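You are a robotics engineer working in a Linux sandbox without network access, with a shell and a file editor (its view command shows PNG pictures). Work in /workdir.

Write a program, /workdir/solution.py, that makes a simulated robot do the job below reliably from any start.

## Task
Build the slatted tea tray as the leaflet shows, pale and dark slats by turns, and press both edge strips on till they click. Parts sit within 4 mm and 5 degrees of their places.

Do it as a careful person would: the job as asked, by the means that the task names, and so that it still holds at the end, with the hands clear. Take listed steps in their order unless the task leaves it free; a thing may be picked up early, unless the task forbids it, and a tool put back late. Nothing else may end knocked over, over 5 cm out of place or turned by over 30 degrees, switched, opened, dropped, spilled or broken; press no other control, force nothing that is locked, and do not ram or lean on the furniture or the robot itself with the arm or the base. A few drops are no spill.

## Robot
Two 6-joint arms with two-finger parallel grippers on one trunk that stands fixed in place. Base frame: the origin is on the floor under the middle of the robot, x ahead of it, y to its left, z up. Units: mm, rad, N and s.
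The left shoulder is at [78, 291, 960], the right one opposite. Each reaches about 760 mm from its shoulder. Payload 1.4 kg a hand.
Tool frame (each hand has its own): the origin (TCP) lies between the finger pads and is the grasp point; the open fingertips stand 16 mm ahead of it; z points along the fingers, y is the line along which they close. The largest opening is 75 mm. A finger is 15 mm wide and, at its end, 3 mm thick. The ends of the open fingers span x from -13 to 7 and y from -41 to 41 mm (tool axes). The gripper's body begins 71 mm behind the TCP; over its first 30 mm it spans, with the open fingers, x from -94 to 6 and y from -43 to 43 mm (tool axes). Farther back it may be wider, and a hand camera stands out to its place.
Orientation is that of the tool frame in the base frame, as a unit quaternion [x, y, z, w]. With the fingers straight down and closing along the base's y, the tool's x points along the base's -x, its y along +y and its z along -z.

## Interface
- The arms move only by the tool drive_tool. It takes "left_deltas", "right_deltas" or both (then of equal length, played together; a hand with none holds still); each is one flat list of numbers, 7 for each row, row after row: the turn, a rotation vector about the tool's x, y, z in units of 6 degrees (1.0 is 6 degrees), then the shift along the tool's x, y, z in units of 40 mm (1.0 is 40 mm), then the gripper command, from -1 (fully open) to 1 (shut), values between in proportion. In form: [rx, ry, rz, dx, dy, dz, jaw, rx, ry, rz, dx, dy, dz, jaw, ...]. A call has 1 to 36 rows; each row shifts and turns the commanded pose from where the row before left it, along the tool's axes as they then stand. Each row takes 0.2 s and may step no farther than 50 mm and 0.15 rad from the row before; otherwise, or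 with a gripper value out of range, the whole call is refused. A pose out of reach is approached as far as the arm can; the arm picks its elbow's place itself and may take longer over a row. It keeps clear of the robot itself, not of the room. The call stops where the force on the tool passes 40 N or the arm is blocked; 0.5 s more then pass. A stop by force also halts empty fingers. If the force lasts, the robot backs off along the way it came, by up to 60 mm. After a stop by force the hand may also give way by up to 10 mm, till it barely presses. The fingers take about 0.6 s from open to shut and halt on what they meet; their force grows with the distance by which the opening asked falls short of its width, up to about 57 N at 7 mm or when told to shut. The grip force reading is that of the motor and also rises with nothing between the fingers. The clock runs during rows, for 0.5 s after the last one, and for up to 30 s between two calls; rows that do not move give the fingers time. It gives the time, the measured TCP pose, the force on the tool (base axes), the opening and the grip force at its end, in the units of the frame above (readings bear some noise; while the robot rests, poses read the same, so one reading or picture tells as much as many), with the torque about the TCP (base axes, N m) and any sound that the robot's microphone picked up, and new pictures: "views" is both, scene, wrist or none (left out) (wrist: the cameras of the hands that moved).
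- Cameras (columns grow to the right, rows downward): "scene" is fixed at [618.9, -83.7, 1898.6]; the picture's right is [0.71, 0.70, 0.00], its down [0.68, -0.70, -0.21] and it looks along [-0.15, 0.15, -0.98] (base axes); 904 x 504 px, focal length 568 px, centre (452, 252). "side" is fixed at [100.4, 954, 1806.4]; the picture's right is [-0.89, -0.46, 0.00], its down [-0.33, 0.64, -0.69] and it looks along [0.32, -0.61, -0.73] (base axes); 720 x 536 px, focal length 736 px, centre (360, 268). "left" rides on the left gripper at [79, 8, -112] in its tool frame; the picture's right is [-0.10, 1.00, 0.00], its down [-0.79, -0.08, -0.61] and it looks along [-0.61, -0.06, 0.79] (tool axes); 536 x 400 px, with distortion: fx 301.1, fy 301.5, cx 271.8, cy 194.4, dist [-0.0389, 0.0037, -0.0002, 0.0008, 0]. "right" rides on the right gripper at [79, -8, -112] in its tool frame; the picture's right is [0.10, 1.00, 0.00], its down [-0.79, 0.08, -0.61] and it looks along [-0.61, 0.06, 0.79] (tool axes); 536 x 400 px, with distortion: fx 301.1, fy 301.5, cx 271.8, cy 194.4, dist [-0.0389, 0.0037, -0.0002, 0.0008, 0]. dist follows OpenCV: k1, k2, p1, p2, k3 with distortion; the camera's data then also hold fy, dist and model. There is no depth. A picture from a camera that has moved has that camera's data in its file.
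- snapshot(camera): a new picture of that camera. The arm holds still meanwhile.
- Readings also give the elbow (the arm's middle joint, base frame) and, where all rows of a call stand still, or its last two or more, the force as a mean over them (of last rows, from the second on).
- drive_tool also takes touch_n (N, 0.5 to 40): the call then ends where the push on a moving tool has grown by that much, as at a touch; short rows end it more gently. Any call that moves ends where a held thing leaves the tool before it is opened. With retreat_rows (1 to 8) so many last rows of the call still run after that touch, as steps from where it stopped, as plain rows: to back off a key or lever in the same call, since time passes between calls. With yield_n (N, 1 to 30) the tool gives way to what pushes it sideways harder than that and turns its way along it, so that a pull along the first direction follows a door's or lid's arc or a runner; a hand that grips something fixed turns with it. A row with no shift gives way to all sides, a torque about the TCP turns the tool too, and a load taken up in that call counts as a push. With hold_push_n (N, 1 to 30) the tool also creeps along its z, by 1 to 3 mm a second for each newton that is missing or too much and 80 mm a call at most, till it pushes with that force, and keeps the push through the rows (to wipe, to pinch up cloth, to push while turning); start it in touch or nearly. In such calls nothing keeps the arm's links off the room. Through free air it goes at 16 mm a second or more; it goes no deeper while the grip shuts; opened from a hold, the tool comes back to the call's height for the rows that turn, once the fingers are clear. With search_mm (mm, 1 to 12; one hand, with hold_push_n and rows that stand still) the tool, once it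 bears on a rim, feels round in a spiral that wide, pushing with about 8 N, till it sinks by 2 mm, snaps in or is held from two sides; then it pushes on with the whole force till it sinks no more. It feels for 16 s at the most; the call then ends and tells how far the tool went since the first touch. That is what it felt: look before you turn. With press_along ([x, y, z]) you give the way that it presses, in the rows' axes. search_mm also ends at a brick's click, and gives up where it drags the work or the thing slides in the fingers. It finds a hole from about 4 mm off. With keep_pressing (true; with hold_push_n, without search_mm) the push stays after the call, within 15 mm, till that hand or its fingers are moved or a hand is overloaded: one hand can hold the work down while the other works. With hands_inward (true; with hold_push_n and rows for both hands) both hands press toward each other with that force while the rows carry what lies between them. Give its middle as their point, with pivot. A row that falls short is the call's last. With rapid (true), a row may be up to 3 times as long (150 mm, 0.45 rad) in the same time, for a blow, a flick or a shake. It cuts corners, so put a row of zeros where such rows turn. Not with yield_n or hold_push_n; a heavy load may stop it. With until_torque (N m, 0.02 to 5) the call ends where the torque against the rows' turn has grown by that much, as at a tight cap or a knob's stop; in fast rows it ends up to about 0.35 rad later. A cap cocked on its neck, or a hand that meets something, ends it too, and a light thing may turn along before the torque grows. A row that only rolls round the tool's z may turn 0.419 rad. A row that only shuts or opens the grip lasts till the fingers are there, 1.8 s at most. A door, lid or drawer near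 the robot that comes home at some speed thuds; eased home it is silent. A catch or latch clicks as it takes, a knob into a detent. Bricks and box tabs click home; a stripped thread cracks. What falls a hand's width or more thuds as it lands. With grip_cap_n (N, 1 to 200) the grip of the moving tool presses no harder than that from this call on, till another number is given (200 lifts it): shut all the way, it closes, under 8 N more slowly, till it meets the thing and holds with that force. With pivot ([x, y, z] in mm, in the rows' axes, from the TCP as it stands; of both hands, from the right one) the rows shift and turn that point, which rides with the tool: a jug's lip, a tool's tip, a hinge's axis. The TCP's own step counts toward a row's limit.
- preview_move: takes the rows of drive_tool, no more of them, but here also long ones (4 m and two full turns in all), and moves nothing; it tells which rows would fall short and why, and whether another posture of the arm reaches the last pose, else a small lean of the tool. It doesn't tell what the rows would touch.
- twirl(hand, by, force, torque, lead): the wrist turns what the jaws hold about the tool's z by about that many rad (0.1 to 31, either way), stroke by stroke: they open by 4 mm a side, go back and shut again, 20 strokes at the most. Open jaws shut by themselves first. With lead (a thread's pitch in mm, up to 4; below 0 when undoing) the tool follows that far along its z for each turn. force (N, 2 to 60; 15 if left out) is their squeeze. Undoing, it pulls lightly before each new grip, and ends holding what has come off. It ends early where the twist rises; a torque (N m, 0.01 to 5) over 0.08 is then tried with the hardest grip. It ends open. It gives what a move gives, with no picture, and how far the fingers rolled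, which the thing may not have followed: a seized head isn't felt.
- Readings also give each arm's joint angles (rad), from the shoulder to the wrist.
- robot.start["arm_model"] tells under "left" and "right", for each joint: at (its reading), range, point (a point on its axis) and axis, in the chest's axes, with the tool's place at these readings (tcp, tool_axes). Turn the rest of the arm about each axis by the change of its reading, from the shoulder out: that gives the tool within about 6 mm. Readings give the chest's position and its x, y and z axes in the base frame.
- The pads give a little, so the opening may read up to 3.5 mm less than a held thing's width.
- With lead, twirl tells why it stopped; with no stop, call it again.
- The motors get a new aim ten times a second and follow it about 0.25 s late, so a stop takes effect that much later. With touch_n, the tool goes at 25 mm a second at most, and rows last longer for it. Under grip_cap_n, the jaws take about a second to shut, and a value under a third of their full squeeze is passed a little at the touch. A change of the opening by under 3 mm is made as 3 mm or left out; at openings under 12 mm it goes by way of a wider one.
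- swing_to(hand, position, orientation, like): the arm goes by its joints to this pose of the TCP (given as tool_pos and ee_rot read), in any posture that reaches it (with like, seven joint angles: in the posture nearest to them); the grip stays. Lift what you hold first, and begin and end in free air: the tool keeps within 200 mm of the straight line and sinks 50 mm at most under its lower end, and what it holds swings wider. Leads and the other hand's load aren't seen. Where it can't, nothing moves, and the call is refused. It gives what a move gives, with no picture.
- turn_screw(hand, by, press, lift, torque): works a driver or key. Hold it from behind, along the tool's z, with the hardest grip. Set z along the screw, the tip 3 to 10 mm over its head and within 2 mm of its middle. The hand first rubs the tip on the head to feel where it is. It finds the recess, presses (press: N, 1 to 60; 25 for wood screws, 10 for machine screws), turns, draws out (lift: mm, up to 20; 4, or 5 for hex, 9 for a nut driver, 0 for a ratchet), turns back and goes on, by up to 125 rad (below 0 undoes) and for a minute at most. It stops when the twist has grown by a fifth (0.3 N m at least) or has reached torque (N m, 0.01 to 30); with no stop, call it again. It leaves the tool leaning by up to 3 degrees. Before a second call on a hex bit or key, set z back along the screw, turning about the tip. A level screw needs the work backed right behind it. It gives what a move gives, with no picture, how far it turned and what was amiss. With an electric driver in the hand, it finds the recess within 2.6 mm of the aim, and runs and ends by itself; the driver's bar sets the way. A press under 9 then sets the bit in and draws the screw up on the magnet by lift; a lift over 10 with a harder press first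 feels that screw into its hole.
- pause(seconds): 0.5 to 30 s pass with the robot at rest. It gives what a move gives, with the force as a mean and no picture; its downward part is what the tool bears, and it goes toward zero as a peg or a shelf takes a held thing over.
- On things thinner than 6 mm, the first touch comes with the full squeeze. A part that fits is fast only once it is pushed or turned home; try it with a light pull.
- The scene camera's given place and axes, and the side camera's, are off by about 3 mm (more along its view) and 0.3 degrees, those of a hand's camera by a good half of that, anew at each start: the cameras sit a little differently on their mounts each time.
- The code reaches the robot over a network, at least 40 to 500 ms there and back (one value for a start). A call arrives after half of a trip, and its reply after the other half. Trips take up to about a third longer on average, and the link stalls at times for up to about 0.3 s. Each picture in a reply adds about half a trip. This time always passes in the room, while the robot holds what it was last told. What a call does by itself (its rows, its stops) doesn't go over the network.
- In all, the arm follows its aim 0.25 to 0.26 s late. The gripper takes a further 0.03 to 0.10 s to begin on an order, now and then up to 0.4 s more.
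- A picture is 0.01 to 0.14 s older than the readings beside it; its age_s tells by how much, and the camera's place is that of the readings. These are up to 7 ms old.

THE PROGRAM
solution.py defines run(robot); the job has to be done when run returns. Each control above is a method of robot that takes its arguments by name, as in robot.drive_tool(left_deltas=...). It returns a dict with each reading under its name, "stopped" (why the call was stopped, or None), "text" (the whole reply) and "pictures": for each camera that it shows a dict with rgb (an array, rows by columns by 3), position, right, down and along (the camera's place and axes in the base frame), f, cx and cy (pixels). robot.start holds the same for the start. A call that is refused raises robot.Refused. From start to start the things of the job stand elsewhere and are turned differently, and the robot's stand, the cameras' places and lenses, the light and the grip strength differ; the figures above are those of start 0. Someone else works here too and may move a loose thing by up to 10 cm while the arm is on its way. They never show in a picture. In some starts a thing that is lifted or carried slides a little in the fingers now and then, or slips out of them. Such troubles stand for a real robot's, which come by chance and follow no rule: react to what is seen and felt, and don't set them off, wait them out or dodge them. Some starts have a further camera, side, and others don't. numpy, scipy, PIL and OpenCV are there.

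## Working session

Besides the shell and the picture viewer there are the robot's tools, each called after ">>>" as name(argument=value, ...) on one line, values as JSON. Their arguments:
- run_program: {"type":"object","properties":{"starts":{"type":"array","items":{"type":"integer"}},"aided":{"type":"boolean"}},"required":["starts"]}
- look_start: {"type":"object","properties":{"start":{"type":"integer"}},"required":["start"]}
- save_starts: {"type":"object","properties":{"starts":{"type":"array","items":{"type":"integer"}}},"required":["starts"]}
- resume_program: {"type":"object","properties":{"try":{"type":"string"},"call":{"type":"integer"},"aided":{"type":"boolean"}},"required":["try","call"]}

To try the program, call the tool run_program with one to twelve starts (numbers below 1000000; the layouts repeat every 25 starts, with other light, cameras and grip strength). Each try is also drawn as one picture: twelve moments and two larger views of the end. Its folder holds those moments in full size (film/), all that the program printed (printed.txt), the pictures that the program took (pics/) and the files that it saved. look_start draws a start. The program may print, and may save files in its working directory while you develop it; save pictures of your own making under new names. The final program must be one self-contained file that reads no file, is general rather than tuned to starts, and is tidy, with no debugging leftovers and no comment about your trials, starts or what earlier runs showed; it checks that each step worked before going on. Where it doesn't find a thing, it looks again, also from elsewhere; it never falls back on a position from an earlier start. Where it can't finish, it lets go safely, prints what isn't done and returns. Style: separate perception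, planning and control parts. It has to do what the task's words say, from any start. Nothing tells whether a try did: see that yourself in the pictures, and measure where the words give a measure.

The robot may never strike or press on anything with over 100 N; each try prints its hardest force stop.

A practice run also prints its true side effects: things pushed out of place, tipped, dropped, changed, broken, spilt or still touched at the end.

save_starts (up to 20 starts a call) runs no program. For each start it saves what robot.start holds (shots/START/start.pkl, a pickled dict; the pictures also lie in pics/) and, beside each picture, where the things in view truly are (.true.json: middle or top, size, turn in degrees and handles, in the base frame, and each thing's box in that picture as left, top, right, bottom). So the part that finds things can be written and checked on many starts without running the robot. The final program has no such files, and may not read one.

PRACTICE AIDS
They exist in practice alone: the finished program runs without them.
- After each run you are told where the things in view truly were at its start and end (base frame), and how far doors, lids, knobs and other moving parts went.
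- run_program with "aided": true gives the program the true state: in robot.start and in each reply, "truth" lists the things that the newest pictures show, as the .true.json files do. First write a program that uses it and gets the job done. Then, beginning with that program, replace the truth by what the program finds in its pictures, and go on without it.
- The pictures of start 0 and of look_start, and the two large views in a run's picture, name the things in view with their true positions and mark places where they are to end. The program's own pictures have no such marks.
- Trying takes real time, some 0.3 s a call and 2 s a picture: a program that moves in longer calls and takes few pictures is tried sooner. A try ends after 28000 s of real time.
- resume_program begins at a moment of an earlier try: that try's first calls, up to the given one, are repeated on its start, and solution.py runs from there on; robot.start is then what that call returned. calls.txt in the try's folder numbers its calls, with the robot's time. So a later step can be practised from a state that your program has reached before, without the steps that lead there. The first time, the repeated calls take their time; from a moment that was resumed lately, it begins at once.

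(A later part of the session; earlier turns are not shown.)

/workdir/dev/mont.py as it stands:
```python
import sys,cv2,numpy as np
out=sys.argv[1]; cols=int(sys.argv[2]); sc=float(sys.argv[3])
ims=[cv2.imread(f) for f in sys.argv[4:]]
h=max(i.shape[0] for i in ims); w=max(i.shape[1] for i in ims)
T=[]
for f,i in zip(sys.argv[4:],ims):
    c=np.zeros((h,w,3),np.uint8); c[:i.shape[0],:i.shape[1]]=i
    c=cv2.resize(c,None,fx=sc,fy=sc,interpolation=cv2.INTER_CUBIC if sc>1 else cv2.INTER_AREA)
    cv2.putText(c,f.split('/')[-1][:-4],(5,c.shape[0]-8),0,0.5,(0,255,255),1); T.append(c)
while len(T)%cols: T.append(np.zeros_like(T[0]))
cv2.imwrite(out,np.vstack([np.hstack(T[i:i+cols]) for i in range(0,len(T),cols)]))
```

View /workdir/runs/037_start72/film.png

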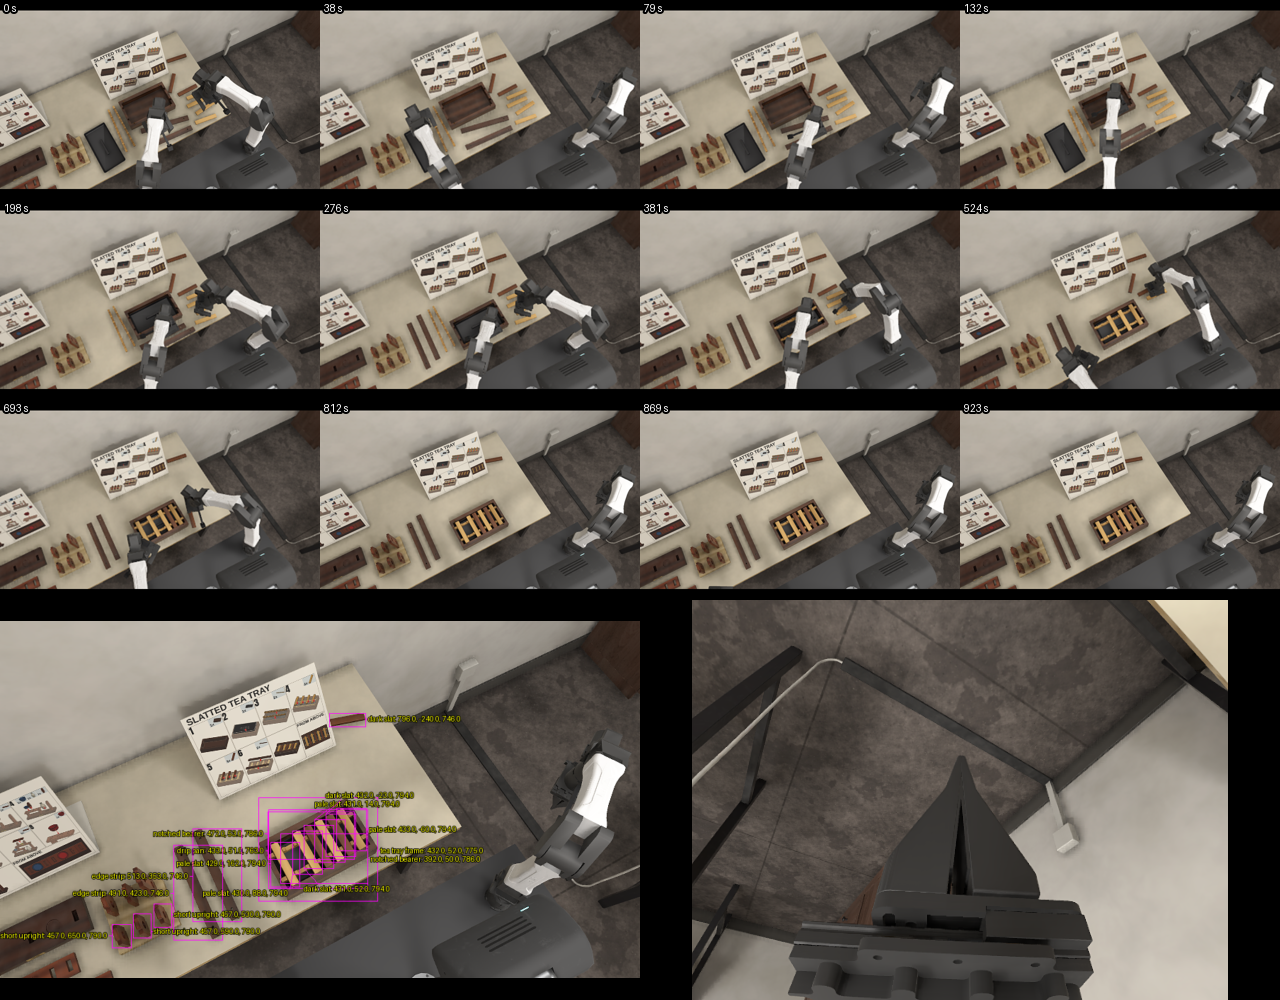

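```bash
cd /workdir && sed -n 473,512p runs/037_start72/trace.txt | cut -c1-200; python3 dev/mont.py /tmp/m.png 2 0.8 runs/037_start72/look091.jpg runs/037_start72/look093.jpg runs/037_start72/look095.jpg runs/037_start72/look097.jpg; grep -n "def plan_hook" -A62 src/g_plan.py
```

```text
 729.8 #486  hook dark slat(792.2 -280.2 740.0|83.1)
 729.8 #486   push right [ 766.7 -361.7  753. ] [-85.6   7.9  57.7] by [-22.4  50.2  -0. ] c8.0
 736.8 #487   . r [ 770.9 -357.8  843.7] e [4.2 3.3 5.6] [ 0.  -0.3  0.5] F [ 0.7 -0.2  1. ] o0.0 
 736.8 #488   LOOK 91 ok r[ 0.4 -1.  -0.4][ 0.1  0.1 -0. ] M100 
 739.7 #489   . r [ 770.2 -359.2  791. ] e [3.3 2.1 3.1] [0.1 0.3 0.3] F [-3.6  0.5  1. ] o0.0 
 739.7 #490   LOOK 92 ok r[-0.5 -0.3  0.5][ 0.3 -0.   0. ] M99 
 741.6 #491   . r [ 770.8 -360.2  777.1] e [3.9 1.6 6.1] [-0.1  0.2  0.1] F [-3.1  0.3  2.1] o0.0 
 742.5 #492   . r [ 769.4 -361.4  773.1] e [5.5 0.8 6.6] [-0.2 -0.1  0.2] F [-9.4  2.   3.9] o0.0 
 743.3 #493   . r [ 764.7 -360.7  763.5] e [ 3.   1.6 -1.1] [-0.1  0.3  0.2] F [ 2.4 -0.6 -0.8] o0.0 
 744.1 #494   . r [ 763.9 -360.7  763.9] e [ 0.7  2.4 -6.2] [0.1 0.7 0.1] F [ 6.1 -1.5 -1.3] o0.0 
 745.0 #495   . r [ 764.8 -360.7  765.8] e [-0.6  3.  -9.7] [0.2 1.1 0. ] F [-0.2  0.3 -0.9] o0.0 
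 747.4 #496   . r [ 769.8 -361.7  751.1] e [4.1 1.8 9. ] [-0.  -0.2  0.1] F [-5.2 -0.5  2.7] o0.0 
 750.2 #497   . r [ 751.  -327.6  750.5] e [  8.  -11.1   9.4] [-0.7 -1.7 -1.7] F [-6.3 -0.3  3.3] o0.0 
 751.9 #498   . r [ 753.2 -328.2  767.4] e [ 1.   3.9 -4.5] [0.2 0.8 0.4] F [ 6.1 -0.5 -3.6] o0.0 
 751.9 #498   survey
 757.3 #499    . l [178.7 516.5 990.7] e [ 1.4 -4.5  0.5] [-0.   0.1 -0.2] F [-0.7 -2.7 -0.9] o74.6 
 764.5 #500    . r [ 182.4 -520.9  992.1] e [ 4.9 -0.4  2. ] [ 0.  -0.4 -0.1] F [ 1.3 -0.1  0.3] o0.0 
 764.5 #501    SURVEY frame(429.1 45.8 740.3|91.0) seated edge strip(509.5 347.8 739.9|-0.4) edge strip(488.1 417.6 740.0|0.4) seated seated seated seated seated seated seated dark slat(793.6 -263.5 7
 764.5 #501  hook dark slat(793.6 -263.5 740.0|79.2)
 764.5 #501   push right [ 762.9 -344.3  753.7] [-85.    7.1  54.7] by [-19.   51.6   0. ] c7.7
 772.9 #502   . r [ 766.  -349.2  842.6] e [ 3.3 -1.7  4.1] [-0.2 -0.1  0.2] F [-12.7   1.8   1.7] o0.0 
 772.9 #503   LOOK 93 ok r[-0.5  0.2 -0.4][-0. -0. -0.] M99 
 775.7 #504   . r [ 765.1 -345.   792.2] e [ 1.7 -1.4  3.6] [-0.1  0.3  0.1] F [-4.6 -0.9  0.5] o0.0 
 775.7 #505   LOOK 94 ok r[-0.  -0.2  0.5][0.2 0.  0.1] M99 
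 777.7 #506   . r [ 765.5 -344.7  776.8] e [ 2.2 -1.1  5.1] [-0.1  0.2 -0. ] F [-2.3 -0.3  0.5] o0.0 
 778.5 #507   . r [ 765.9 -344.9  775.6] e [ 4.2 -2.9  7.6] [-0.2 -0.1 -0. ] F [ 2.4 -0.2  3. ] o0.0 
 779.4 #508   . r [ 763.6 -343.7  769.3] e [ 4.2 -2.   4.5] [-0.2 -0.3  0. ] F [-12.4   2.    3.4] o0.0 
 781.5 #509   . r [ 764.1 -343.2  752.1] e [ 4.8 -1.5 10.3] [-0.  -0.4  0.1] F [ 2.2 -0.2 -0.9] o0.0 
 784.3 #510   . r [ 751.4 -312.   751.9] e [ 10.8 -22.1  10. ] [-1.1 -1.9 -3. ] F [ 4.2 -3.2 -1. ] o0.0 
 785.9 #511   . r [ 751.5 -312.7  767.3] e [ 1.7  0.6 -6. ] [ 0.1  0.6 -0.2] F [ 1.  -0.6 -0.9] o0.0 
 785.9 #511   survey
 793.1 #512    . r [ 182.9 -519.9  990.5] e [5.4 0.3 0.5] [ 0.4  0.1 -0. ] F [ 0.1  0.3 -1.2] o0.0 
 793.1 #513    SURVEY frame(429.1 45.8 740.3|91.0) seated edge strip(509.5 347.8 739.9|-0.4) edge strip(488.1 417.6 740.0|0.4) seated seated seated seated seated seated seated dark slat(787.9 -268.2 7
 793.1 #513  hook dark slat(787.9 -268.2 740.0|74.4)
 793.1 #513   push right [ 782.1 -324.1  752.3] [-81.7   8.9  60.6] by [-59.6   6.8   0. ] c4.8
 801.6 #514   . r [ 785.3 -328.7  841.5] e [ 3.3 -1.2  4.2] [-0.   0.   0.2] F [-6.1 -0.3  1.5] o0.0 
 801.6 #515   LOOK 95 ok r[-0.   1.  -0.8][-0.1  0.  -0. ] M53 da53
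 801.6 #518   LOOK 96 ok r[ 0.1  0.  -0.2][0. 0. 0.] M53 da53
 801.6 #518   MISHAP the dark slat is not where it was
 801.6 #518  recover
367:def plan_hook(world, part):
368-    """A push that brings a part which lies beyond any grasp nearer: from behind it, or else on its end."""
369-    hand = min(world.hands, key=lambda hand: np.linalg.norm(part.pose[:2, 3] - hand.kinematics.base))
370-    out = np.r_[part.pose[:2, 3] - hand.kinematics.base, 0]
371-    along, across = (part.pose[:3, k] * np.sign(part.pose[:3, k] @ out) for k in (0, 1))
372-    length, width = part.kind.size[:2] / 2
373-    radius, out = np.linalg.norm(out), unit(out)
374-    slant = along @ out
375-    spots = ((0, np.clip(radius - 460, 50, 130), 6 * slant ** 2), (0.35, 80, 1.5), (0.75, 60, 2))
376-    pushes = [(-share * length * along + (width + behind) * across, -unit(across + out), reach, cost + extra)
377-              for behind, extra in ((11, 0), (7, 0.6), (4, 1.5)) for share, reach, cost in spots]
378-    pushes += [(end * (length + 14) * along - 2 * across, -unit(end * along + 0.6 * across), 55, 6 + end * slant)
379-               for end in SIDES]
380-    on_table, options = distance_inside(world.table) > 30, []
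381-    pushes = [push for push in pushes if on_table[cells_of(part.pose[:3, 3] + push[1] * push[2])]]
382-    for (offset, way, reach, cost), lean, spin in itertools.product(pushes, range(10, 62, 3), (-85, 85)):
383-        point = part.pose[:3, 3] + offset + 4.5 * UP
384-        heading = np.arctan2(*(point[:2] - hand.kinematics.base)[::-1])
385-        tool = fingertips_at(point, hand_axes(heading, lean * DEG) @ rotation((0, 0, spin * DEG)))
386-        if hand.kinematics.solve(tool)[1] < -25 or way @ tool[:3, 0] < -0.5:
387-            continue
388-        cost += shortfall(hand.room(tool), 14, 4) + (lean / 40) ** 2
389-        if cost < np.inf:
390-            clear = min(clearance(world, shifted(tool, share * reach * way), 0, [part]) for share in (0, 0.5))
391-            options.append(Push(hand, tool, reach * way, cost + shortfall(clear, 5, 0)))
392-    return cheapest([option for option in options if option.cost < np.inf])
393-
394-
395-def plan_press(world, point):
396-    """The hand and pose whose shut fingertips press most squarely on a point."""
397-    options = []
398-    for hand, yaw, pitch in itertools.product(world.hands, range(-60, 61, 30), range(8, 41, 4)):
399-        heading = np.arctan2(*(point[:2] - hand.kinematics.base)[::-1])
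400-        axes = hand_axes(heading, pitch * DEG) @ rotation((0, 0, yaw * DEG))
401-        tool = fingertips_at(point, axes)
402-        cost = shortfall(hand.room(tool), 25, 6) + (pitch / 20) ** 2 + (yaw / 90) ** 2
403-        options.append(Push(hand, tool, -UP, cost))
404-    return cheapest([option for option in options if option.cost < np.inf])
405-
406-
407-def park_pose(hand):
408-    return hand.kinematics.from_polar(hand.side * 62 * DEG, 250, 990, 0, 5 * DEG)
409-
410-
411-def watch_pose(hand, point, distance=275.0):
412-    """A pose from which the hand's camera looks at a point from the hand's own side."""
413-    bearing = -hand.side * 58 * DEG
414-    position = point[:2] - distance * np.array([np.cos(bearing), np.sin(bearing)])
415-    return pose(np.r_[position, TABLE_Z + 190], hand_axes(bearing, 28 * DEG))
416-
417-
418-def lookout_poses(world, hand):
419-    """Poses from which a hand's camera surveys its half of the table."""
420-    y = world.frame.pose[1, 3] if world.frame.state != LOST else 0.0
421-    lookouts = ((390, 130, 200, 30, 10), (420, 230, 150, 85, 15), (500, 270, 200, 0, 25))
422-    return [pose((x, y + hand.side * aside, TABLE_Z + height), hand_axes(-hand.side * yaw * DEG, pitch * DEG))
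423-            for x, aside, height, yaw, pitch in lookouts]
```

View /tmp/m.png

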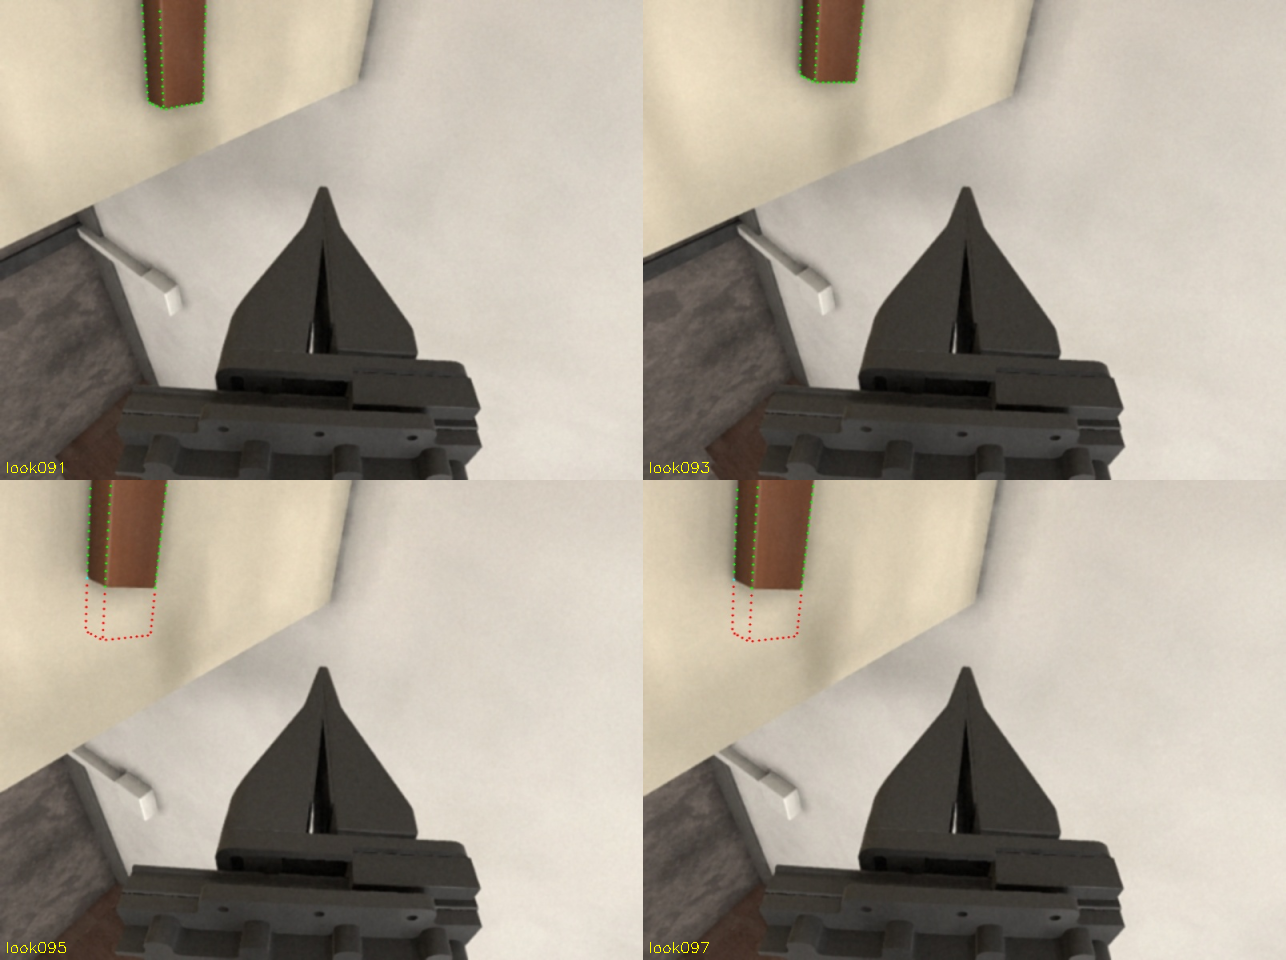

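```bash
cd /workdir && cat src/f_world.py
```

```text
# ======================================================================================
# Perception: what is known of the parts and the hands
# ======================================================================================

LOST, LOOSE, HELD, SEATED = "lost", "loose", "held", "seated"


def lying(shift, turn_deg):
    """The spread of a part that lies flat."""
    return spread((shift, shift, 0.05), (0.02, 0.02, turn_deg))


USUAL_SPREAD = {LOOSE: lying(0.8, 0.5), HELD: spread((0.4, 0.1, 0.3), (0.2, 0.4, 0.1)),
                SEATED: spread((0.6, 0.4, 0.3), (0.4, 0.2, 0.2))}
NEW_GRIP_SPREAD = spread((1.2, 1.2, 0.8), (1.0, 1.0, 0.6))
NEW_SEAT_SPREAD = spread((1.5, 1.0, 2.0), (1.5, 1.0, 0.7))
SLID_GRIP_SPREAD = spread((4.0, 0.3, 4.0), (0.6, 4.0, 0.3))


class Part(Body):
    def __init__(self, kind):
        super().__init__(kind.shape, Node(pose()))
        self.kind, self.state, self.sigma = kind, LOST, None
        self.place = None           # its number among the kind's places, once it is seated
        self.match = None           # the share of its edges found in the last look, if it was in view
        self.maybe_unmoved = False  # it is lost, but no picture has shown it gone
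        self.confirmed = False      # it was seen in its place after it was let go
        self.clicked = False

    def put(self, state, where, sigma, parent=None):
        self.state, self.sigma, self.node.parent = state, sigma, parent
        self.node.expect(where if parent is None else inverse(parent.pose) @ where, sigma)

    def lose(self):
        """It is no longer known where the part is; its pose is where it was last."""
        self.maybe_unmoved, self.place = self.state == LOOSE, None
        self.put(LOST, self.pose, None)

    def footprint(self, where=None):
        return fill_hull(transform(self.pose if where is None else where, self.shape.bounds.corners))


class Hand:
    def __init__(self, name, start):
        self.name, self.side = name, 1 if name == "left" else -1
        self.kinematics = Kinematics(start["arm_model"][name], np.array(start["chest position"]))
        reading = self.reading_in(start)
        self.calibration = Calibration(self.kinematics, reading)
        self.opening = start[name + "_opening"]
        self.node = Node(reading)
        self.mount = inverse(reading) @ camera_pose(start["pictures"][name])
        self.camera = Node(self.mount, parent=self.node)
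        self.load, self.first_grip, self.grip_is_new = None, None, False

    def reading_in(self, reply):
        return pose(reply[self.name + "_tool_pos"], Rotation.from_quat(reply[self.name + "_ee_rot"]).as_matrix())

    def note(self, reading):
        self.calibration.follow(reading)
        self.node.local = self.calibration.true_pose(reading)

    @property
    def reading(self):
        return self.calibration.reading

    @property
    def pose(self):
        return self.node.pose

    def take_load(self, part):
        """The fingers have shut on a part, which they centre and square."""
        held = inverse(self.pose) @ part.pose
        along, across = unit(held[:3, 0] * (1, 0, 1)), np.array([0, np.sign(held[1, 1]), 0])
        held = pose(held[:3, 3] * (1, 0, 1), np.c_[along, across, np.cross(along, across)])
        part.put(HELD, self.pose @ held, NEW_GRIP_SPREAD, self.node)
        self.load, self.first_grip, self.grip_is_new = part, inverse(held), True

    def laying(self, where):
        """The tool's pose that lays the load at a pose. If it has tilted in the fingers, the table rights it."""
        tool = where @ self.first_grip
        return shifted(tool, (where - tool @ self.load.node.local)[:3, 3] * (1, 1, 0))

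    def drop_load(self):
        self.load.lose()
        self.load = None

    def _move_tool(self, shift):
        """The fingers lie by this shift from where they were thought to, as seen from the camera."""
        for node in [self.camera] + ([self.load.node] if self.load else []):
            node.local = pose(-shift) @ node.local
        self.calibration.move_tool(shift)
        self.note(self.reading)

    def centre_on_load(self):
        """A held part lies midway between the pads, which tells how far aside the camera truly sits."""
        aside = inverse(self.load.node.local)[1, 3] * -self.load.node.local[1, 1]
        self._move_tool(np.array([0, 0.6 * aside, 0]))
        self.grip_is_new = False

    def outline(self):
        """Points all over the hand and its load, in the tool frame."""
        if not self.load:
            return hand_points(0)
        points = np.vstack([self.load.shape.bounds.corners, self.load.shape.points[::7]])
        return np.vstack([hand_points(0), transform(self.load.node.local, points)])

    def tips_height(self):
        return transform(self.pose, hand_points(0))[:, 2].min() - TABLE_Z

    def tips_on_table(self):
        """The fingertips touch the table, which tells how far ahead of the camera they truly are."""
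        self._move_tool(np.array([0, 0, 0.6 * np.clip(self.tips_height() + 0.7, -3, 3)]))

    def room(self, tool):
        """How much reach the arm has to spare at a true pose."""
        return self.kinematics.solve(self.calibration.reading_for(tool, 2))[1]


class World:
    LEAST_POINTS = 14
    GOOD_MATCH = 0.55

    def __init__(self, start):
        self.hands = [Hand(name, start) for name in ("left", "right")]
        self.parts = [Part(kind) for kind in KINDS for _ in range(kind.count)]
        self.frame = self.parts[0]
        self.cameras = {name: Node(camera_pose(picture), spread((3, 3, 5), 0.3))
                        for name, picture in start["pictures"].items() if name in ("scene", "side")}
        self.overview = self.table = self.ground = None
        self.foreign = np.ones(GRID.shape[:2], bool)

    def those(self, state, kind=None):
        return [part for part in self.parts if part.state == state and kind in (None, part.kind)]

    def known(self):
        unknown = (LOST, SEATED) if self.frame.state == LOST else (LOST,)
        return [part for part in self.parts if part.state not in unknown]

    def _screens(self, viewer):
        return [body for hand in self.hands for body in hand_bodies(hand.node, hand.opening, hand is viewer)]

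    def fixed_view(self, name, picture):
        return View(picture, self.cameras[name], self._screens(None), self.ground)

    def hand_view(self, hand, picture):
        return View(picture, hand.camera, self._screens(hand), self.ground)

    def free_distance(self, ignore=(), reserved=False):
        """For each cell of the table, the distance to the nearest thing on it or reserved cell."""
        taken = self.foreign | reserved
        for part in self.those(LOOSE):
            if part not in ignore:
                taken |= part.footprint()
        for part in self.those(LOST):
            taken |= grown(part.footprint(), 60)
        return distance_inside(~taken)

    def survey(self, views):
        """Notes which parts the views show gone, and then seeks all lost parts in them."""
        for view in views if self.known() else ():
            top = self._aligned(view)
            for part in self.parts:
                if (part.state == LOOSE or part.state == LOST and part.maybe_unmoved) and top.shows_gone(part):
                    part.lose()
                    part.maybe_unmoved = False
        self.seek(views)

    def seek(self, views):
        for view in views:
            if view.node is self.cameras["scene"]:
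                self.overview = TopView(view)
                self.table = self.overview.table_top() if self.table is None else self.table
            if self.those(LOST):
                self._find_lost(self._aligned(view))
            self._map_table()

    def _aligned(self, view):
        """The view from above, with a fixed camera's place corrected by the parts that are known."""
        if view.node.parent is None:
            fit([view], self.known(), self.known(), [view.node], ((9, 6), (4, 2)))
        return TopView(view)

    def _find_lost(self, top):
        fresh = []
        for kind in KINDS:
            lost = self.those(LOST, kind)
            materials = (WALNUT, PALE, BLACK) if kind is FRAME and self.those(SEATED) else (kind.material,)
            found = top.find(kind, len(lost), self.known(), self.table, materials) if lost else ()
            for part, where in zip(lost, found):
                yaw = yaw_of(part.pose) + wrap(yaw_of(where) - yaw_of(part.pose), np.pi)
                part.put(LOOSE, flat_pose(*where[:3, 3], yaw), lying(5, 3))
                fresh.append(part)
        if fresh:
            fit([top.view], self.known(), self.known(), [part.node for part in fresh], ((6, 4), (3, 2)))
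        for part in fresh:
            part.sigma = lying(2, 1.5)

    def _map_table(self):
        """What the last overview shows on the table besides the kit's parts is foreign."""
        top = self.overview
        explained = np.any([grown(top.silhouette(part, 0.0), 12) for part in self.known()] + [top.bare], axis=0)
        self.foreign &= grown(distance_inside(~explained & (distance_inside(self.table) > 12)) > 5, 8)
        self.ground = (distance_inside(self.table) > 6) & ~self.foreign

    def trust_unmoved(self):
        """Parts that are found nowhere else, and that no view shows gone, still lie where they lay."""
        for part in self.those(LOST):
            if part.maybe_unmoved:
                part.put(LOOSE, part.pose, lying(3, 2))

    def look(self, pictures, lengthwise=None):
        """Fits the hands and the parts to the hand cameras' pictures. Tells whether they fitted."""
        parts = self.known()
        before = {part: part.node.local for part in parts}
        for part in parts:
            part.node.expect(part.node.local, part.sigma)
        views = {hand: self.hand_view(hand, picture) for hand, picture in pictures.items()}
        for hand in views:
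            hand.calibration.expect(hand.node)
        for hand, view in views.items():
            self._aim_roughly(hand, view)
        nodes = [hand.node for hand in views] + [part.node for part in parts]
        outlines = fit(views.values(), parts, parts, nodes, ((10, 6), (4, 2.5)))
        if lengthwise:
            shift = length_search(lengthwise, [each for each in outlines if each.body is lengthwise], 16)
            if shift:
                lengthwise.node.expect(lengthwise.node.local @ pose((shift, 0, 0)), lengthwise.sigma)
        for hand in views:
            if hand.load:
                self._follow_slide(hand.load, views.values())
        outlines = fit(views.values(), parts, parts, nodes, ((2.5, 2),))
        return self._accept(views, outlines, before)

    def _follow_slide(self, part, views):
        """Moves a held part in the plane of the pads, if the pictures clearly fit better that way."""
        node = part.node
        prior, grip = node.mean, node.local

        def trial(start, sigma, reaches):
            node.expect(start, sigma)
            outlines = fit(views, [part], self.known(), [node], reaches)
            return self._match(outlines) or 0.0, support_of(outlines)[0], node.local

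        match, found, _ = trial(grip, part.sigma, ((2,),))
        pads, trials = pose(TIP * 0.7), []
        for turn, out in itertools.product(sorted(range(-28, 29, 4), key=abs), (0, 6)) if match < 0.7 else ():
            start = pads @ step_pose(np.array([0, 0, out, 0, turn * DEG, 0])) @ inverse(pads) @ grip
            trials.append(trial(start, SLID_GRIP_SPREAD, ((12, 8), (5, 2))))
        trials = [each for each in trials if each[1] > found]
        best, _, slid = max(trials, key=lambda each: each[0], default=(0.0, 0.0, None))
        if best > max(match + 0.15, self.GOOD_MATCH):
            node.expect(slid, NEW_GRIP_SPREAD)
        else:
            node.expect(prior, part.sigma)
            node.local = grip

    def _aim_roughly(self, hand, view):
        """Turns a hand whose pose is still vague till the picture roughly fits."""
        sigma = np.sqrt(np.diag(hand.node.covariance))
        reach = min(2.5 * np.hypot(sigma[:3].max() / 170, sigma[3:].max()), 10 * DEG)
        parts = self.known()
        outlines = outlines_of([view], [part for part in parts if part.state != HELD], parts)
        if reach > 2 * DEG and sum(map(len, outlines)) > self.LEAST_POINTS:
            steps = int(min(2.5 * sigma[3:].max() / (2 * DEG), 3))
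            turn = slide_search(view, outlines, reach, np.arange(-steps, steps + 1) * 2 * DEG)
            hand.node.local = hand.camera.pose @ turn @ inverse(hand.camera.local)

    def _match(self, outlines):
        found, count = support_of(outlines)
        return found / count if count >= self.LEAST_POINTS else None

    def _accept(self, views, outlines, before):
        """Keeps what fitted well; the other parts go back to where they were thought to be before."""
        fitted = True
        for hand, view in views.items():
            match = self._match([each for each in outlines if each.view is view and each.body.state != HELD])
            if match is not None and match > 0.45:
                hand.calibration.learn(hand.node)
            else:
                hand.node.local, fitted = hand.node.mean, False
        for part in self.known():
            part.match = self._match([outline for outline in outlines if part.node in outline.body.node.chain()])
            if fitted and self.sees(part):
                seen = np.sqrt(np.diag(part.node.covariance))
                part.sigma = np.maximum(seen, USUAL_SPREAD[part.state])
            else:
                part.node.local = before[part]
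        for hand in views:
            if fitted and hand.load and hand.grip_is_new and self.sees(hand.load):
                hand.centre_on_load()
        return fitted

    def sees(self, part):
        return part.match is not None and part.match > self.GOOD_MATCH
```

```bash
cd /workdir && for f in $(grep -l "hook" runs/*/trace.txt); do echo "== $f"; grep -A1 " hook " $f | grep -v "^--" | cut -c1-130 | head -8; done
```

```text
== runs/014_start2/trace.txt
1277.5 #764  hook pale slat(508.8 -183.7 740.0|-91.2)
1277.5 #764   push right [ 529.  -184.9  760.2] [ 98.7   0.9 -10. ] by [-49.7  -5.8   0. ] c0.5
1317.2 #777  hook pale slat(466.2 -191.4 740.0|-81.4)
1317.2 #777   push right [ 486.2 -188.7  760.3] [ 99.5   0.9 -10. ] by [-48.9 -10.2  -0. ] c0.1
1354.8 #790  hook pale slat(425.3 -202.5 740.0|-80.8)
1354.8 #790   push right [ 445.3 -199.5  760.3] [ 99.5   0.9 -10. ] by [-48.9 -10.5  -0. ] c0.1
1554.7 #896  hook dark slat(763.0 -194.1 739.8|58.8)
1554.7 #896   push right [ 758.  -228.1  754.9] [-76.5   5.7  48.7] by [-78.4  15.7  -0. ] c3.0
== runs/014_start3/trace.txt
1009.6 #592  hook dark slat(604.6 -158.2 739.9|91.6)
1009.6 #592   push right [ 624.1 -158.5  760. ] [ 99.    1.2 -12.9] by [-101.9  -14.5   -0. ] c0.4
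1106.4 #638  hook dark slat(735.6 -151.6 739.9|70.6)
1106.4 #638   push right [ 738.5 -184.   756.1] [ 92.9   4.6 -42.8] by [-79.9   4.9  -0. ] c2.7
== runs/014_start8/trace.txt
1018.9 #544  hook dark slat(615.2 -241.9 739.9|-87.3)
1018.9 #544   push right [ 634.5 -241.2  760. ] [-79.    1.2  12.9] by [-97.9  -7.5  -0. ] c0.1
== runs/017_start12/trace.txt
 642.1 #383  hook dark slat(611.3 -218.4 739.9|-89.9)
 642.1 #383   push right [ 629.9 -219.   759.8] [-76.7   1.4  15.9] by [-97.   -7.2   0. ] c0.3
 741.2 #431  hook dark slat(695.9 -220.6 739.9|-66.5)
 741.2 #431   push right [ 707.5 -212.7  757.2] [-76.1   3.8  36.8] by [-125.4  -34.4    0. ] c1.3
== runs/017_start2/trace.txt
 852.4 #502  hook dark slat(761.7 -192.8 740.0|58.4)
 852.4 #502   push right [ 756.6 -226.8  755. ] [ 88.4   5.7 -48.7] by [-78.4  15.9  -0. ] c3.0
== runs/017_start3/trace.txt
 620.4 #356  hook dark slat(603.3 -159.4 739.9|-88.3)
 620.4 #356   push right [ 622.8 -159.6  760. ] [ 98.9   1.2 -12.9] by [-100.3  -14.3   -0. ] c0.4
 721.6 #400  hook dark slat(736.3 -151.9 739.9|70.5)
 721.6 #400   push right [ 739.7 -184.2  756.7] [ 93.2   4.2 -39.8] by [-79.8   5.   -0. ] c2.6
 765.0 #413  hook dark slat(737.1 -151.4 739.9|70.1)
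 765.0 #413   push right [ 740.3 -183.9  756.7] [-73.8   4.2  39.8] by [-79.8   5.3  -0. ] c2.6
== runs/017_start5/trace.txt
 805.6 #451  hook dark slat(764.6 -131.5 739.9|-79.5)
 805.6 #451   push right [ 774.  -130.4  752.9] [ 94.    7.9 -57.7] by [-127.2  -26.9   -0. ] c2.1
 848.0 #466  hook dark slat(763.4 -130.3 740.0|-79.9)
 848.0 #466   push right [ 772.8 -129.4  753. ] [ 94.1   7.9 -57.7] by [-127.2  -26.6    0. ] c2.1
 884.2 #479  hook dark slat(754.7 -131.9 740.0|-80.6)
 884.2 #479   push right [ 764.6 -131.2  753.7] [ 94.8   7.1 -54.7] by [-127.4  -25.9    0. ] c1.9
 919.7 #491  hook dark slat(642.8 -155.3 740.0|-79.9)
 919.7 #491   push right [ 659.6 -152.7  759.3] [ 98.4   2.  -21.9] by [-127.2  -27.    -0. ] c0.3
== runs/017_start8/trace.txt
 646.8 #366  hook dark slat(614.8 -241.7 739.9|-87.3)
 646.8 #366   push right [ 634.2 -241.   760. ] [ 90.7   1.2 -12.9] by [-97.6  -7.4  -0. ] c0.1
== runs/019_start25/trace.txt
 669.5 #382  hook dark slat(610.8 -154.4 739.9|82.3)
 669.5 #382   push right [ 627.8 -158.9  759.3] [ 98.6   2.  -21.9] by [-109.5   -6.8   -0. ] c1.2
== runs/019_start27/trace.txt
 856.3 #462  hook dark slat(763.6 -191.9 740.0|58.6)
 856.3 #462   push right [ 758.5 -226.   755. ] [ 88.5   5.7 -48.7] by [-78.4  15.7  -0. ] c3.0
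== runs/019_start32/trace.txt
 898.8 #469  hook dark slat(629.8 -325.7 739.9|85.6)
 898.8 #469   push right [ 646.8 -327.2  759.3] [ 82.    2.  -21.9] by [-110.     6.7   -0. ] c0.3
1002.8 #513  hook dark slat(715.8 -289.4 739.9|-80.1)
1002.8 #513   push right [ 727.5 -285.7  756.1] [ 84.4   4.6 -42.8] by [-129.4  -12.2   -0. ] c1.3
1046.3 #526  hook dark slat(597.2 -300.6 740.0|-84.7)
1046.3 #526   push right [ 616.5 -298.5  760.1] [ 85.    1.2 -12.9] by [-77.   -3.5  -0. ] c0.2
== runs/019_start42/trace.txt
 554.0 #379  hook dark slat(640.2 -323.9 739.9|-91.7)
 554.0 #379   push right [ 658.  -324.4  759.6] [ 82.4   1.7 -18.9] by [-120.8    4.3    0. ] c0.2
 678.9 #449  hook dark slat(785.0 -366.4 740.0|21.1)
 678.9 #449   push right [ 758.6 -395.   755. ] [ 74.7   5.7 -48.7] by [-63.8  48.2   0. ] c3.0
== runs/019_start45/trace.txt
 689.1 #453  hook dark slat(680.7 -178.9 739.9|84.3)
 689.1 #453   push right [ 694.1 -182.9  757.2] [ 94.2   3.8 -36.8] by [-129.9   -6.    -0. ] c1.4
 782.0 #500  hook dark slat(764.4 -233.9 740.0|-86.7)
 782.0 #500   push right [ 773.4 -233.9  752.2] [ 85.1   8.9 -60.6] by [-129.6   -9.8   -0. ] c3.1
 820.5 #513  hook dark slat(637.2 -244.8 740.0|-85.8)
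 820.5 #513   push right [ 653.4 -243.7  759. ] [ 89.9   2.3 -24.9] by [-119.6  -10.1    0. ] c0.4
== runs/019_start47/trace.txt
 880.7 #489  hook dark slat(794.2 -274.2 740.0|83.3)
 880.7 #489   push right [ 769.4 -355.9  753.7] [-85.8   7.1  54.7] by [-22.6  50.1  -0. ] c7.9
 916.2 #502  hook dark slat(794.8 -265.0 740.0|81.0)
 916.2 #502   push right [ 788.4 -318.6  752.3] [ 78.3   8.9 -60.6] by [-59.9   3.3  -0. ] c6.7
 954.8 #518  hook dark slat(744.5 -262.6 740.0|80.7)
 954.8 #518   push right [ 755.2 -266.9  755. ] [ 85.1   5.7 -48.7] by [-129.8    7.     0. ] c1.8
 994.6 #532  hook dark slat(623.4 -255.8 740.0|82.6)
 994.6 #532   push right [ 641.  -259.2  759.6] [ 88.7   1.7 -18.9] by [-105.1    2.7    0. ] c0.5
== runs/020_start42/trace.txt
 680.2 #1  hook dark slat(784.8 -366.4 740.0|21.2)
 680.2 #1   push right [ 758.4 -395.   755. ] [ 74.6   5.7 -48.7] by [-63.9  48.2   0. ] c3.0
== runs/021_start42/trace.txt
 729.0 #17  hook dark slat(785.0 -366.7 740.0|21.2)
 729.0 #17   push right [ 758.7 -395.3  755. ] [ 74.6   5.7 -48.7] by [-63.9  48.2   0. ] c3.1
== runs/032_start38/trace.txt
 594.5 #359  hook dark slat(603.7 -282.4 739.9|-90.3)
 594.5 #359   push right [ 623.1 -282.7  760. ] [ 86.6   1.2 -12.9] by [-83.9  -1.1  -0. ] c0.1
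 685.6 #406  hook dark slat(750.9 -308.8 740.0|58.7)
 685.6 #406   push right [ 745.9 -340.8  755. ] [ 79.    5.7 -48.7] by [-76.9  22.   -0. ] c3.0
 726.3 #421  hook dark slat(685.1 -288.9 740.0|59.2)
 726.3 #421   push right [ 684.9 -321.3  758.6] [ 82.4   2.7 -27.9] by [-77.3  20.5  -0. ] c2.1
== runs/032_start40/trace.txt
 556.0 #344  hook dark slat(602.1 -213.5 739.9|-86.0)
 556.0 #344   push right [ 621.5 -212.4  760. ] [ 93.7   1.2 -12.9] by [-88.4 -10.1  -0. ] c0.2
== runs/032_start41/trace.txt
 575.2 #348  hook dark slat(659.5 -175.9 739.9|-38.0)
 575.2 #348   push right [ 648.  -144.5  758.9] [ 99.3   2.3 -24.9] by [-67.9 -42.2  -0. ] c1.9
== runs/032_start44/trace.txt
 719.4 #414  hook dark slat(639.4 -216.2 739.9|-81.6)
 719.4 #414   push right [ 656.2 -213.7  759.3] [ 92.8   2.  -21.9] by [-124.1  -18.1   -0. ] c0.3
== runs/032_start46/trace.txt
 587.0 #359  hook dark slat(644.9 -245.7 740.0|-82.5)
 587.0 #359   push right [ 661.8 -243.2  759.3] [ 90.    2.  -21.9] by [-126.6  -14.2   -0. ] c0.3
 670.0 #405  hook dark slat(759.8 -215.3 739.9|-81.3)
 670.0 #405   push right [ 769.  -213.5  752.9] [ 87.6   7.9 -57.7] by [-128.8  -17.7   -0. ] c2.1
 711.8 #422  hook dark slat(644.7 -232.5 740.0|-83.6)
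 711.8 #422   push right [ 661.6 -230.6  759.3] [ 91.2   2.  -21.9] by [-127.7  -14.6   -0. ] c0.3
== runs/032_start48/trace.txt
 598.2 #366  hook dark slat(608.7 -183.9 739.9|-90.2)
 598.2 #366   push right [ 627.4 -184.8  759.8] [ 96.3   1.4 -15.9] by [-100.4  -10.3   -0. ] c0.4
== runs/033_start26/trace.txt
 702.0 #370  hook dark slat(646.4 -273.4 740.0|-91.1)
 702.0 #370   push right [ 663.4 -274.   759.3] [ 87.1   2.  -21.9] by [-126.8   -1.7   -0. ] c0.3
 736.2 #383  hook dark slat(591.0 -336.9 740.0|-91.9)
 736.2 #383   push right [ 611.2 -337.4  760.3] [ 81.    0.9 -10. ] by [-72.    3.7  -0. ] c0.1
 831.1 #427  hook dark slat(764.5 -253.2 740.0|-82.1)
 831.1 #427   push right [ 774.2 -250.9  753.6] [ 85.3   7.1 -54.7] by [-129.3  -13.2   -0. ] c2.0
 884.6 #446  hook dark slat(644.8 -267.0 740.0|-81.9)
 884.6 #446   push right [ 661.5 -264.1  759.3] [ 88.    2.  -21.9] by [-125.   -12.4   -0. ] c0.3
== runs/033_start28/trace.txt
 609.7 #369  hook dark slat(601.6 -168.8 739.9|-88.3)
 609.7 #369   push right [ 621.1 -169.   760. ] [ 98.    1.2 -12.9] by [-96.5 -13.    0. ] c0.4
 699.7 #413  hook dark slat(734.5 -161.3 739.9|70.3)
 699.7 #413   push right [ 737.8 -193.6  756.7] [ 92.4   4.2 -39.8] by [-79.8   5.6  -0. ] c2.6
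== runs/033_start29/trace.txt
 781.1 #436  hook dark slat(645.1 -117.1 739.9|-84.1)
 781.1 #436   push right [ 660.8 -117.   758.5] [-67.4   2.7  27.9] by [-127.3  -26.2   -0. ] c0.7
 873.8 #478  hook dark slat(787.5 -151.6 740.0|32.3)
 873.8 #478   push right [ 744.4 -200.6  755.6] [ 91.1   5.2 -45.8] by [-55.2  23.5   0. ] c3.4
== runs/033_start30/trace.txt
 811.1 #433  hook dark slat(771.2 -133.4 739.9|-79.7)
 811.1 #433   push right [ 780.2 -132.5  752.2] [-66.7   8.9  60.6] by [-127.3  -26.4   -0. ] c2.3
 856.9 #449  hook dark slat(659.6 -156.7 740.0|-79.9)
 856.9 #449   push right [ 675.7 -154.2  759. ] [ 97.8   2.3 -24.9] by [-127.3  -26.5   -0. ] c0.4
== runs/033_start31/trace.txt
 665.1 #423  hook dark slat(622.0 -243.3 740.0|-84.9)
 665.1 #423   push right [ 640.5 -241.7  759.8] [ 90.5   1.4 -15.9] by [-104.2   -9.9   -0. ] c0.2
 766.0 #478  hook dark slat(765.4 -226.9 740.0|-51.7)
 766.0 #478   push right [ 756.4 -195.4  755. ] [ 90.9   5.7 -48.7] by [-74.1 -30.1   0. ] c3.0
 802.9 #492  hook dark slat(697.5 -250.7 740.0|-51.0)
 802.9 #492   push right [ 692.6 -218.3  758.6] [ 91.7   2.7 -27.9] by [-74.3 -29.6   0. ] c2.0
== runs/033_start39/trace.txt
 808.0 #455  hook dark slat(608.1 -269.0 739.9|84.7)
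 808.0 #455   push right [ 627.4 -271.3  760. ] [ 87.8   1.2 -12.9] by [-89.    1.6  -0. ] c0.2
== runs/033_start43/trace.txt
 692.2 #404  hook dark slat(604.7 -134.9 739.9|86.9)
 692.2 #404   push right [ 622.6 -137.6  759.6] [100.8   1.7 -18.9] by [-108.3  -13.    -0. ] c0.9
 781.7 #448  hook dark slat(682.4 -50.4 739.9|-74.2)
 781.7 #448   push right [693.8 -48.4 755.5] [-61.2   5.2  45.8] by [-123.  -42.   -0.] c1.4
 818.0 #462  hook dark slat(566.3 -87.5 740.0|-75.1)
 818.0 #462   push right [584.5 -83.3 759.9] [107.3   1.4 -15.9] by [-84.3 -28.8   0. ] c0.3
== runs/033_start48/trace.txt
 621.6 #377  hook dark slat(608.7 -183.8 739.9|-90.2)
 621.6 #377   push right [ 627.4 -184.8  759.8] [ 96.3   1.4 -15.9] by [-100.4  -10.3   -0. ] c0.4
== runs/035_start33/trace.txt
 618.4 #382  hook dark slat(617.9 -242.0 739.9|-87.2)
 618.4 #382   push right [ 637.3 -241.2  760. ] [ 90.7   1.2 -12.9] by [-100.5   -7.7   -0. ] c0.1
== runs/035_start34/trace.txt
 627.3 #425  hook dark slat(617.6 -238.2 739.9|-84.5)
 627.3 #425   push right [ 636.1 -236.5  759.8] [-78.5   1.4  15.9] by [-100.4  -10.5   -0. ] c0.2
 710.4 #470  hook dark slat(753.8 -236.8 739.9|74.2)
 710.4 #470   push right [ 763.4 -244.1  754.3] [-77.4   6.4  51.7] by [-129.4   12.    -0. ] c2.5
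 746.6 #483  hook dark slat(635.3 -229.0 740.0|73.8)
 746.6 #483   push right [ 652.2 -236.   759.6] [-78.5   1.7  18.9] by [-119.2    9.5   -0. ] c1.2
== runs/035_start35/trace.txt
 588.4 #387  hook dark slat(614.0 -220.7 739.9|-80.0)
 588.4 #387   push right [ 631.5 -217.5  759.6] [ 92.9   1.7 -18.9] by [-98.5 -15.7  -0. ] c0.2
 687.9 #435  hook dark slat(684.0 -221.0 740.0|-74.5)
 687.9 #435   push right [ 697.3 -216.   757.8] [ 91.5   3.4 -33.9] by [-127.4  -25.6   -0. ] c0.9
== runs/035_start36/trace.txt
 760.6 #397  hook dark slat(602.3 -209.5 739.9|-89.1)
 760.6 #397   push right [ 620.9 -209.8  759.8] [ 93.9   1.4 -15.9] by [-89.3  -8.1   0. ] c0.3
 870.9 #446  hook dark slat(666.8 -257.4 740.0|-77.7)
 870.9 #446   push right [ 681.1 -253.1  758.2] [ 88.5   3.  -30.9] by [-128.7  -18.4    0. ] c0.7
== runs/035_start37/trace.txt
 763.1 #419  hook dark slat(603.3 -221.1 739.9|-89.7)
 763.1 #419   push right [ 621.9 -221.5  759.8] [ 92.7   1.4 -15.9] by [-88.7  -6.6   0. ] c0.3
 866.9 #466  hook dark slat(688.3 -222.6 739.9|-66.3)
 866.9 #466   push right [ 699.8 -214.6  757.2] [ 91.3   3.8 -36.8] by [-125.4  -34.4    0. ] c1.4
== runs/035_start49/trace.txt
 675.4 #412  hook dark slat(691.9 36.9 739.9|-82.5)
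 675.4 #412   push left [701.3  67.7 756.1] [ 63.3   4.6 -42.8] by [-79.3  10.5  -0. ] c2.7
== runs/035_start64/trace.txt
 765.2 #425  hook dark slat(616.3 -268.6 739.9|85.5)
 765.2 #425   push right [ 635.7 -270.6  760. ] [-81.9   1.2  12.9] by [-97.2   1.1  -0. ] c0.2
== runs/035_start73/trace.txt
 609.1 #388  hook dark slat(603.3 -177.2 739.9|-90.2)
 609.1 #388   push right [ 621.9 -178.2  759.8] [ 97.    1.4 -15.9] by [-96.5 -10.6  -0. ] c0.5
== runs/037_start42/trace.txt
 548.5 #370  hook dark slat(640.3 -324.2 740.0|-91.6)
 548.5 #370   push right [ 658.1 -324.6  759.6] [ 82.3   1.7 -18.9] by [-121.     4.2    0. ] c0.2
 634.1 #416  hook dark slat(784.8 -366.7 740.0|21.3)
 634.1 #416   push right [ 758.5 -395.3  755. ] [ 74.6   5.7 -48.7] by [-63.9  48.1   0. ] c3.1
== runs/037_start45/trace.txt
 680.0 #459  hook dark slat(681.0 -178.9 739.9|84.3)
 680.0 #459   push right [ 694.4 -183.   757.2] [-73.3   3.8  36.8] by [-129.9   -6.    -0. ] c1.4
 770.8 #504  hook dark slat(764.8 -234.1 740.0|-86.7)
 770.8 #504   push right [ 769.8 -234.3  752.2] [-74.5   8.9  60.6] by [-129.6   -9.7   -0. ] c3.5
 807.1 #517  hook dark slat(648.3 -240.7 740.0|-87.3)
 807.1 #517   push right [ 663.8 -240.3  758.6] [ 90.    2.7 -27.9] by [-129.7   -9.5   -0. ] c0.5
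== runs/037_start50/trace.txt
 559.5 #362  hook dark slat(616.7 -157.8 739.9|82.6)
 559.5 #362   push right [ 633.6 -162.2  759.3] [ 98.1   2.  -21.9] by [-114.4   -7.    -0. ] c1.1
== runs/037_start52/trace.txt
 845.5 #491  hook dark slat(766.8 -190.6 740.0|58.6)
 845.5 #491   push right [ 761.7 -224.7  755. ] [ 88.5   5.7 -48.7] by [-78.4  15.7  -0. ] c3.0
== runs/037_start57/trace.txt
 761.3 #410  hook dark slat(625.5 -312.7 739.9|85.9)
 761.3 #410   push right [ 642.5 -314.2  759.3] [ 83.2   2.  -21.9] by [-105.5    5.    -0. ] c0.3
 878.1 #463  hook dark slat(711.6 -276.1 739.9|-80.2)
 878.1 #463   push right [ 723.4 -272.6  756.1] [ 85.6   4.6 -42.8] by [-129.3  -13.5   -0. ] c1.3
 921.4 #477  hook dark slat(591.2 -286.0 740.0|-80.9)
 921.4 #477   push right [ 610.3 -282.5  760.1] [ 86.7   1.2 -12.9] by [-71.1  -6.6  -0. ] c0.2
== runs/037_start67/trace.txt
 677.9 #416  hook dark slat(630.8 -328.3 739.9|-91.7)
 677.9 #416   push right [ 648.6 -328.8  759.6] [ 81.9   1.7 -18.9] by [-111.6    4.5   -0. ] c0.2
 778.9 #471  hook dark slat(776.2 -371.8 740.0|21.2)
 778.9 #471   push right [ 725.2 -410.3  756.2] [ 73.7   4.6 -42.8] by [-47.8  36.3   0. ] c3.2
== runs/037_start70/trace.txt
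 706.0 #459  hook dark slat(694.1 -177.2 739.9|84.3)
 706.0 #459   push right [ 707.5 -181.2  757.2] [ 94.1   3.8 -36.8] by [-129.9   -6.    -0. ] c1.3
 799.2 #506  hook dark slat(777.8 -232.2 740.0|-86.4)
 799.2 #506   push right [ 782.8 -232.3  752.2] [-74.4   8.9  60.6] by [-129.6  -10.2   -0. ] c3.4
 836.8 #520  hook dark slat(661.6 -240.1 740.0|-87.6)
 836.8 #520   push right [ 677.1 -239.8  758.6] [ 89.9   2.7 -27.9] by [-129.7   -9.2    0. ] c0.5
== runs/037_start72/trace.txt
 729.8 #486  hook dark slat(792.2 -280.2 740.0|83.1)
 729.8 #486   push right [ 766.7 -361.7  753. ] [-85.6   7.9  57.7] by [-22.4  50.2  -0. ] c8.0
 764.5 #501  hook dark slat(793.6 -263.5 740.0|79.2)
 764.5 #501   push right [ 762.9 -344.3  753.7] [-85.    7.1  54.7] by [-19.   51.6   0. ] c7.7
 793.1 #513  hook dark slat(787.9 -268.2 740.0|74.4)
 793.1 #513   push right [ 782.1 -324.1  752.3] [-81.7   8.9  60.6] by [-59.6   6.8   0. ] c4.8
 812.1 #524  hook dark slat(787.9 -268.2 740.0|74.4)
 812.1 #524   push right [ 782.1 -324.1  752.3] [-81.7   8.9  60.6] by [-59.6   6.8   0. ] c4.9
```

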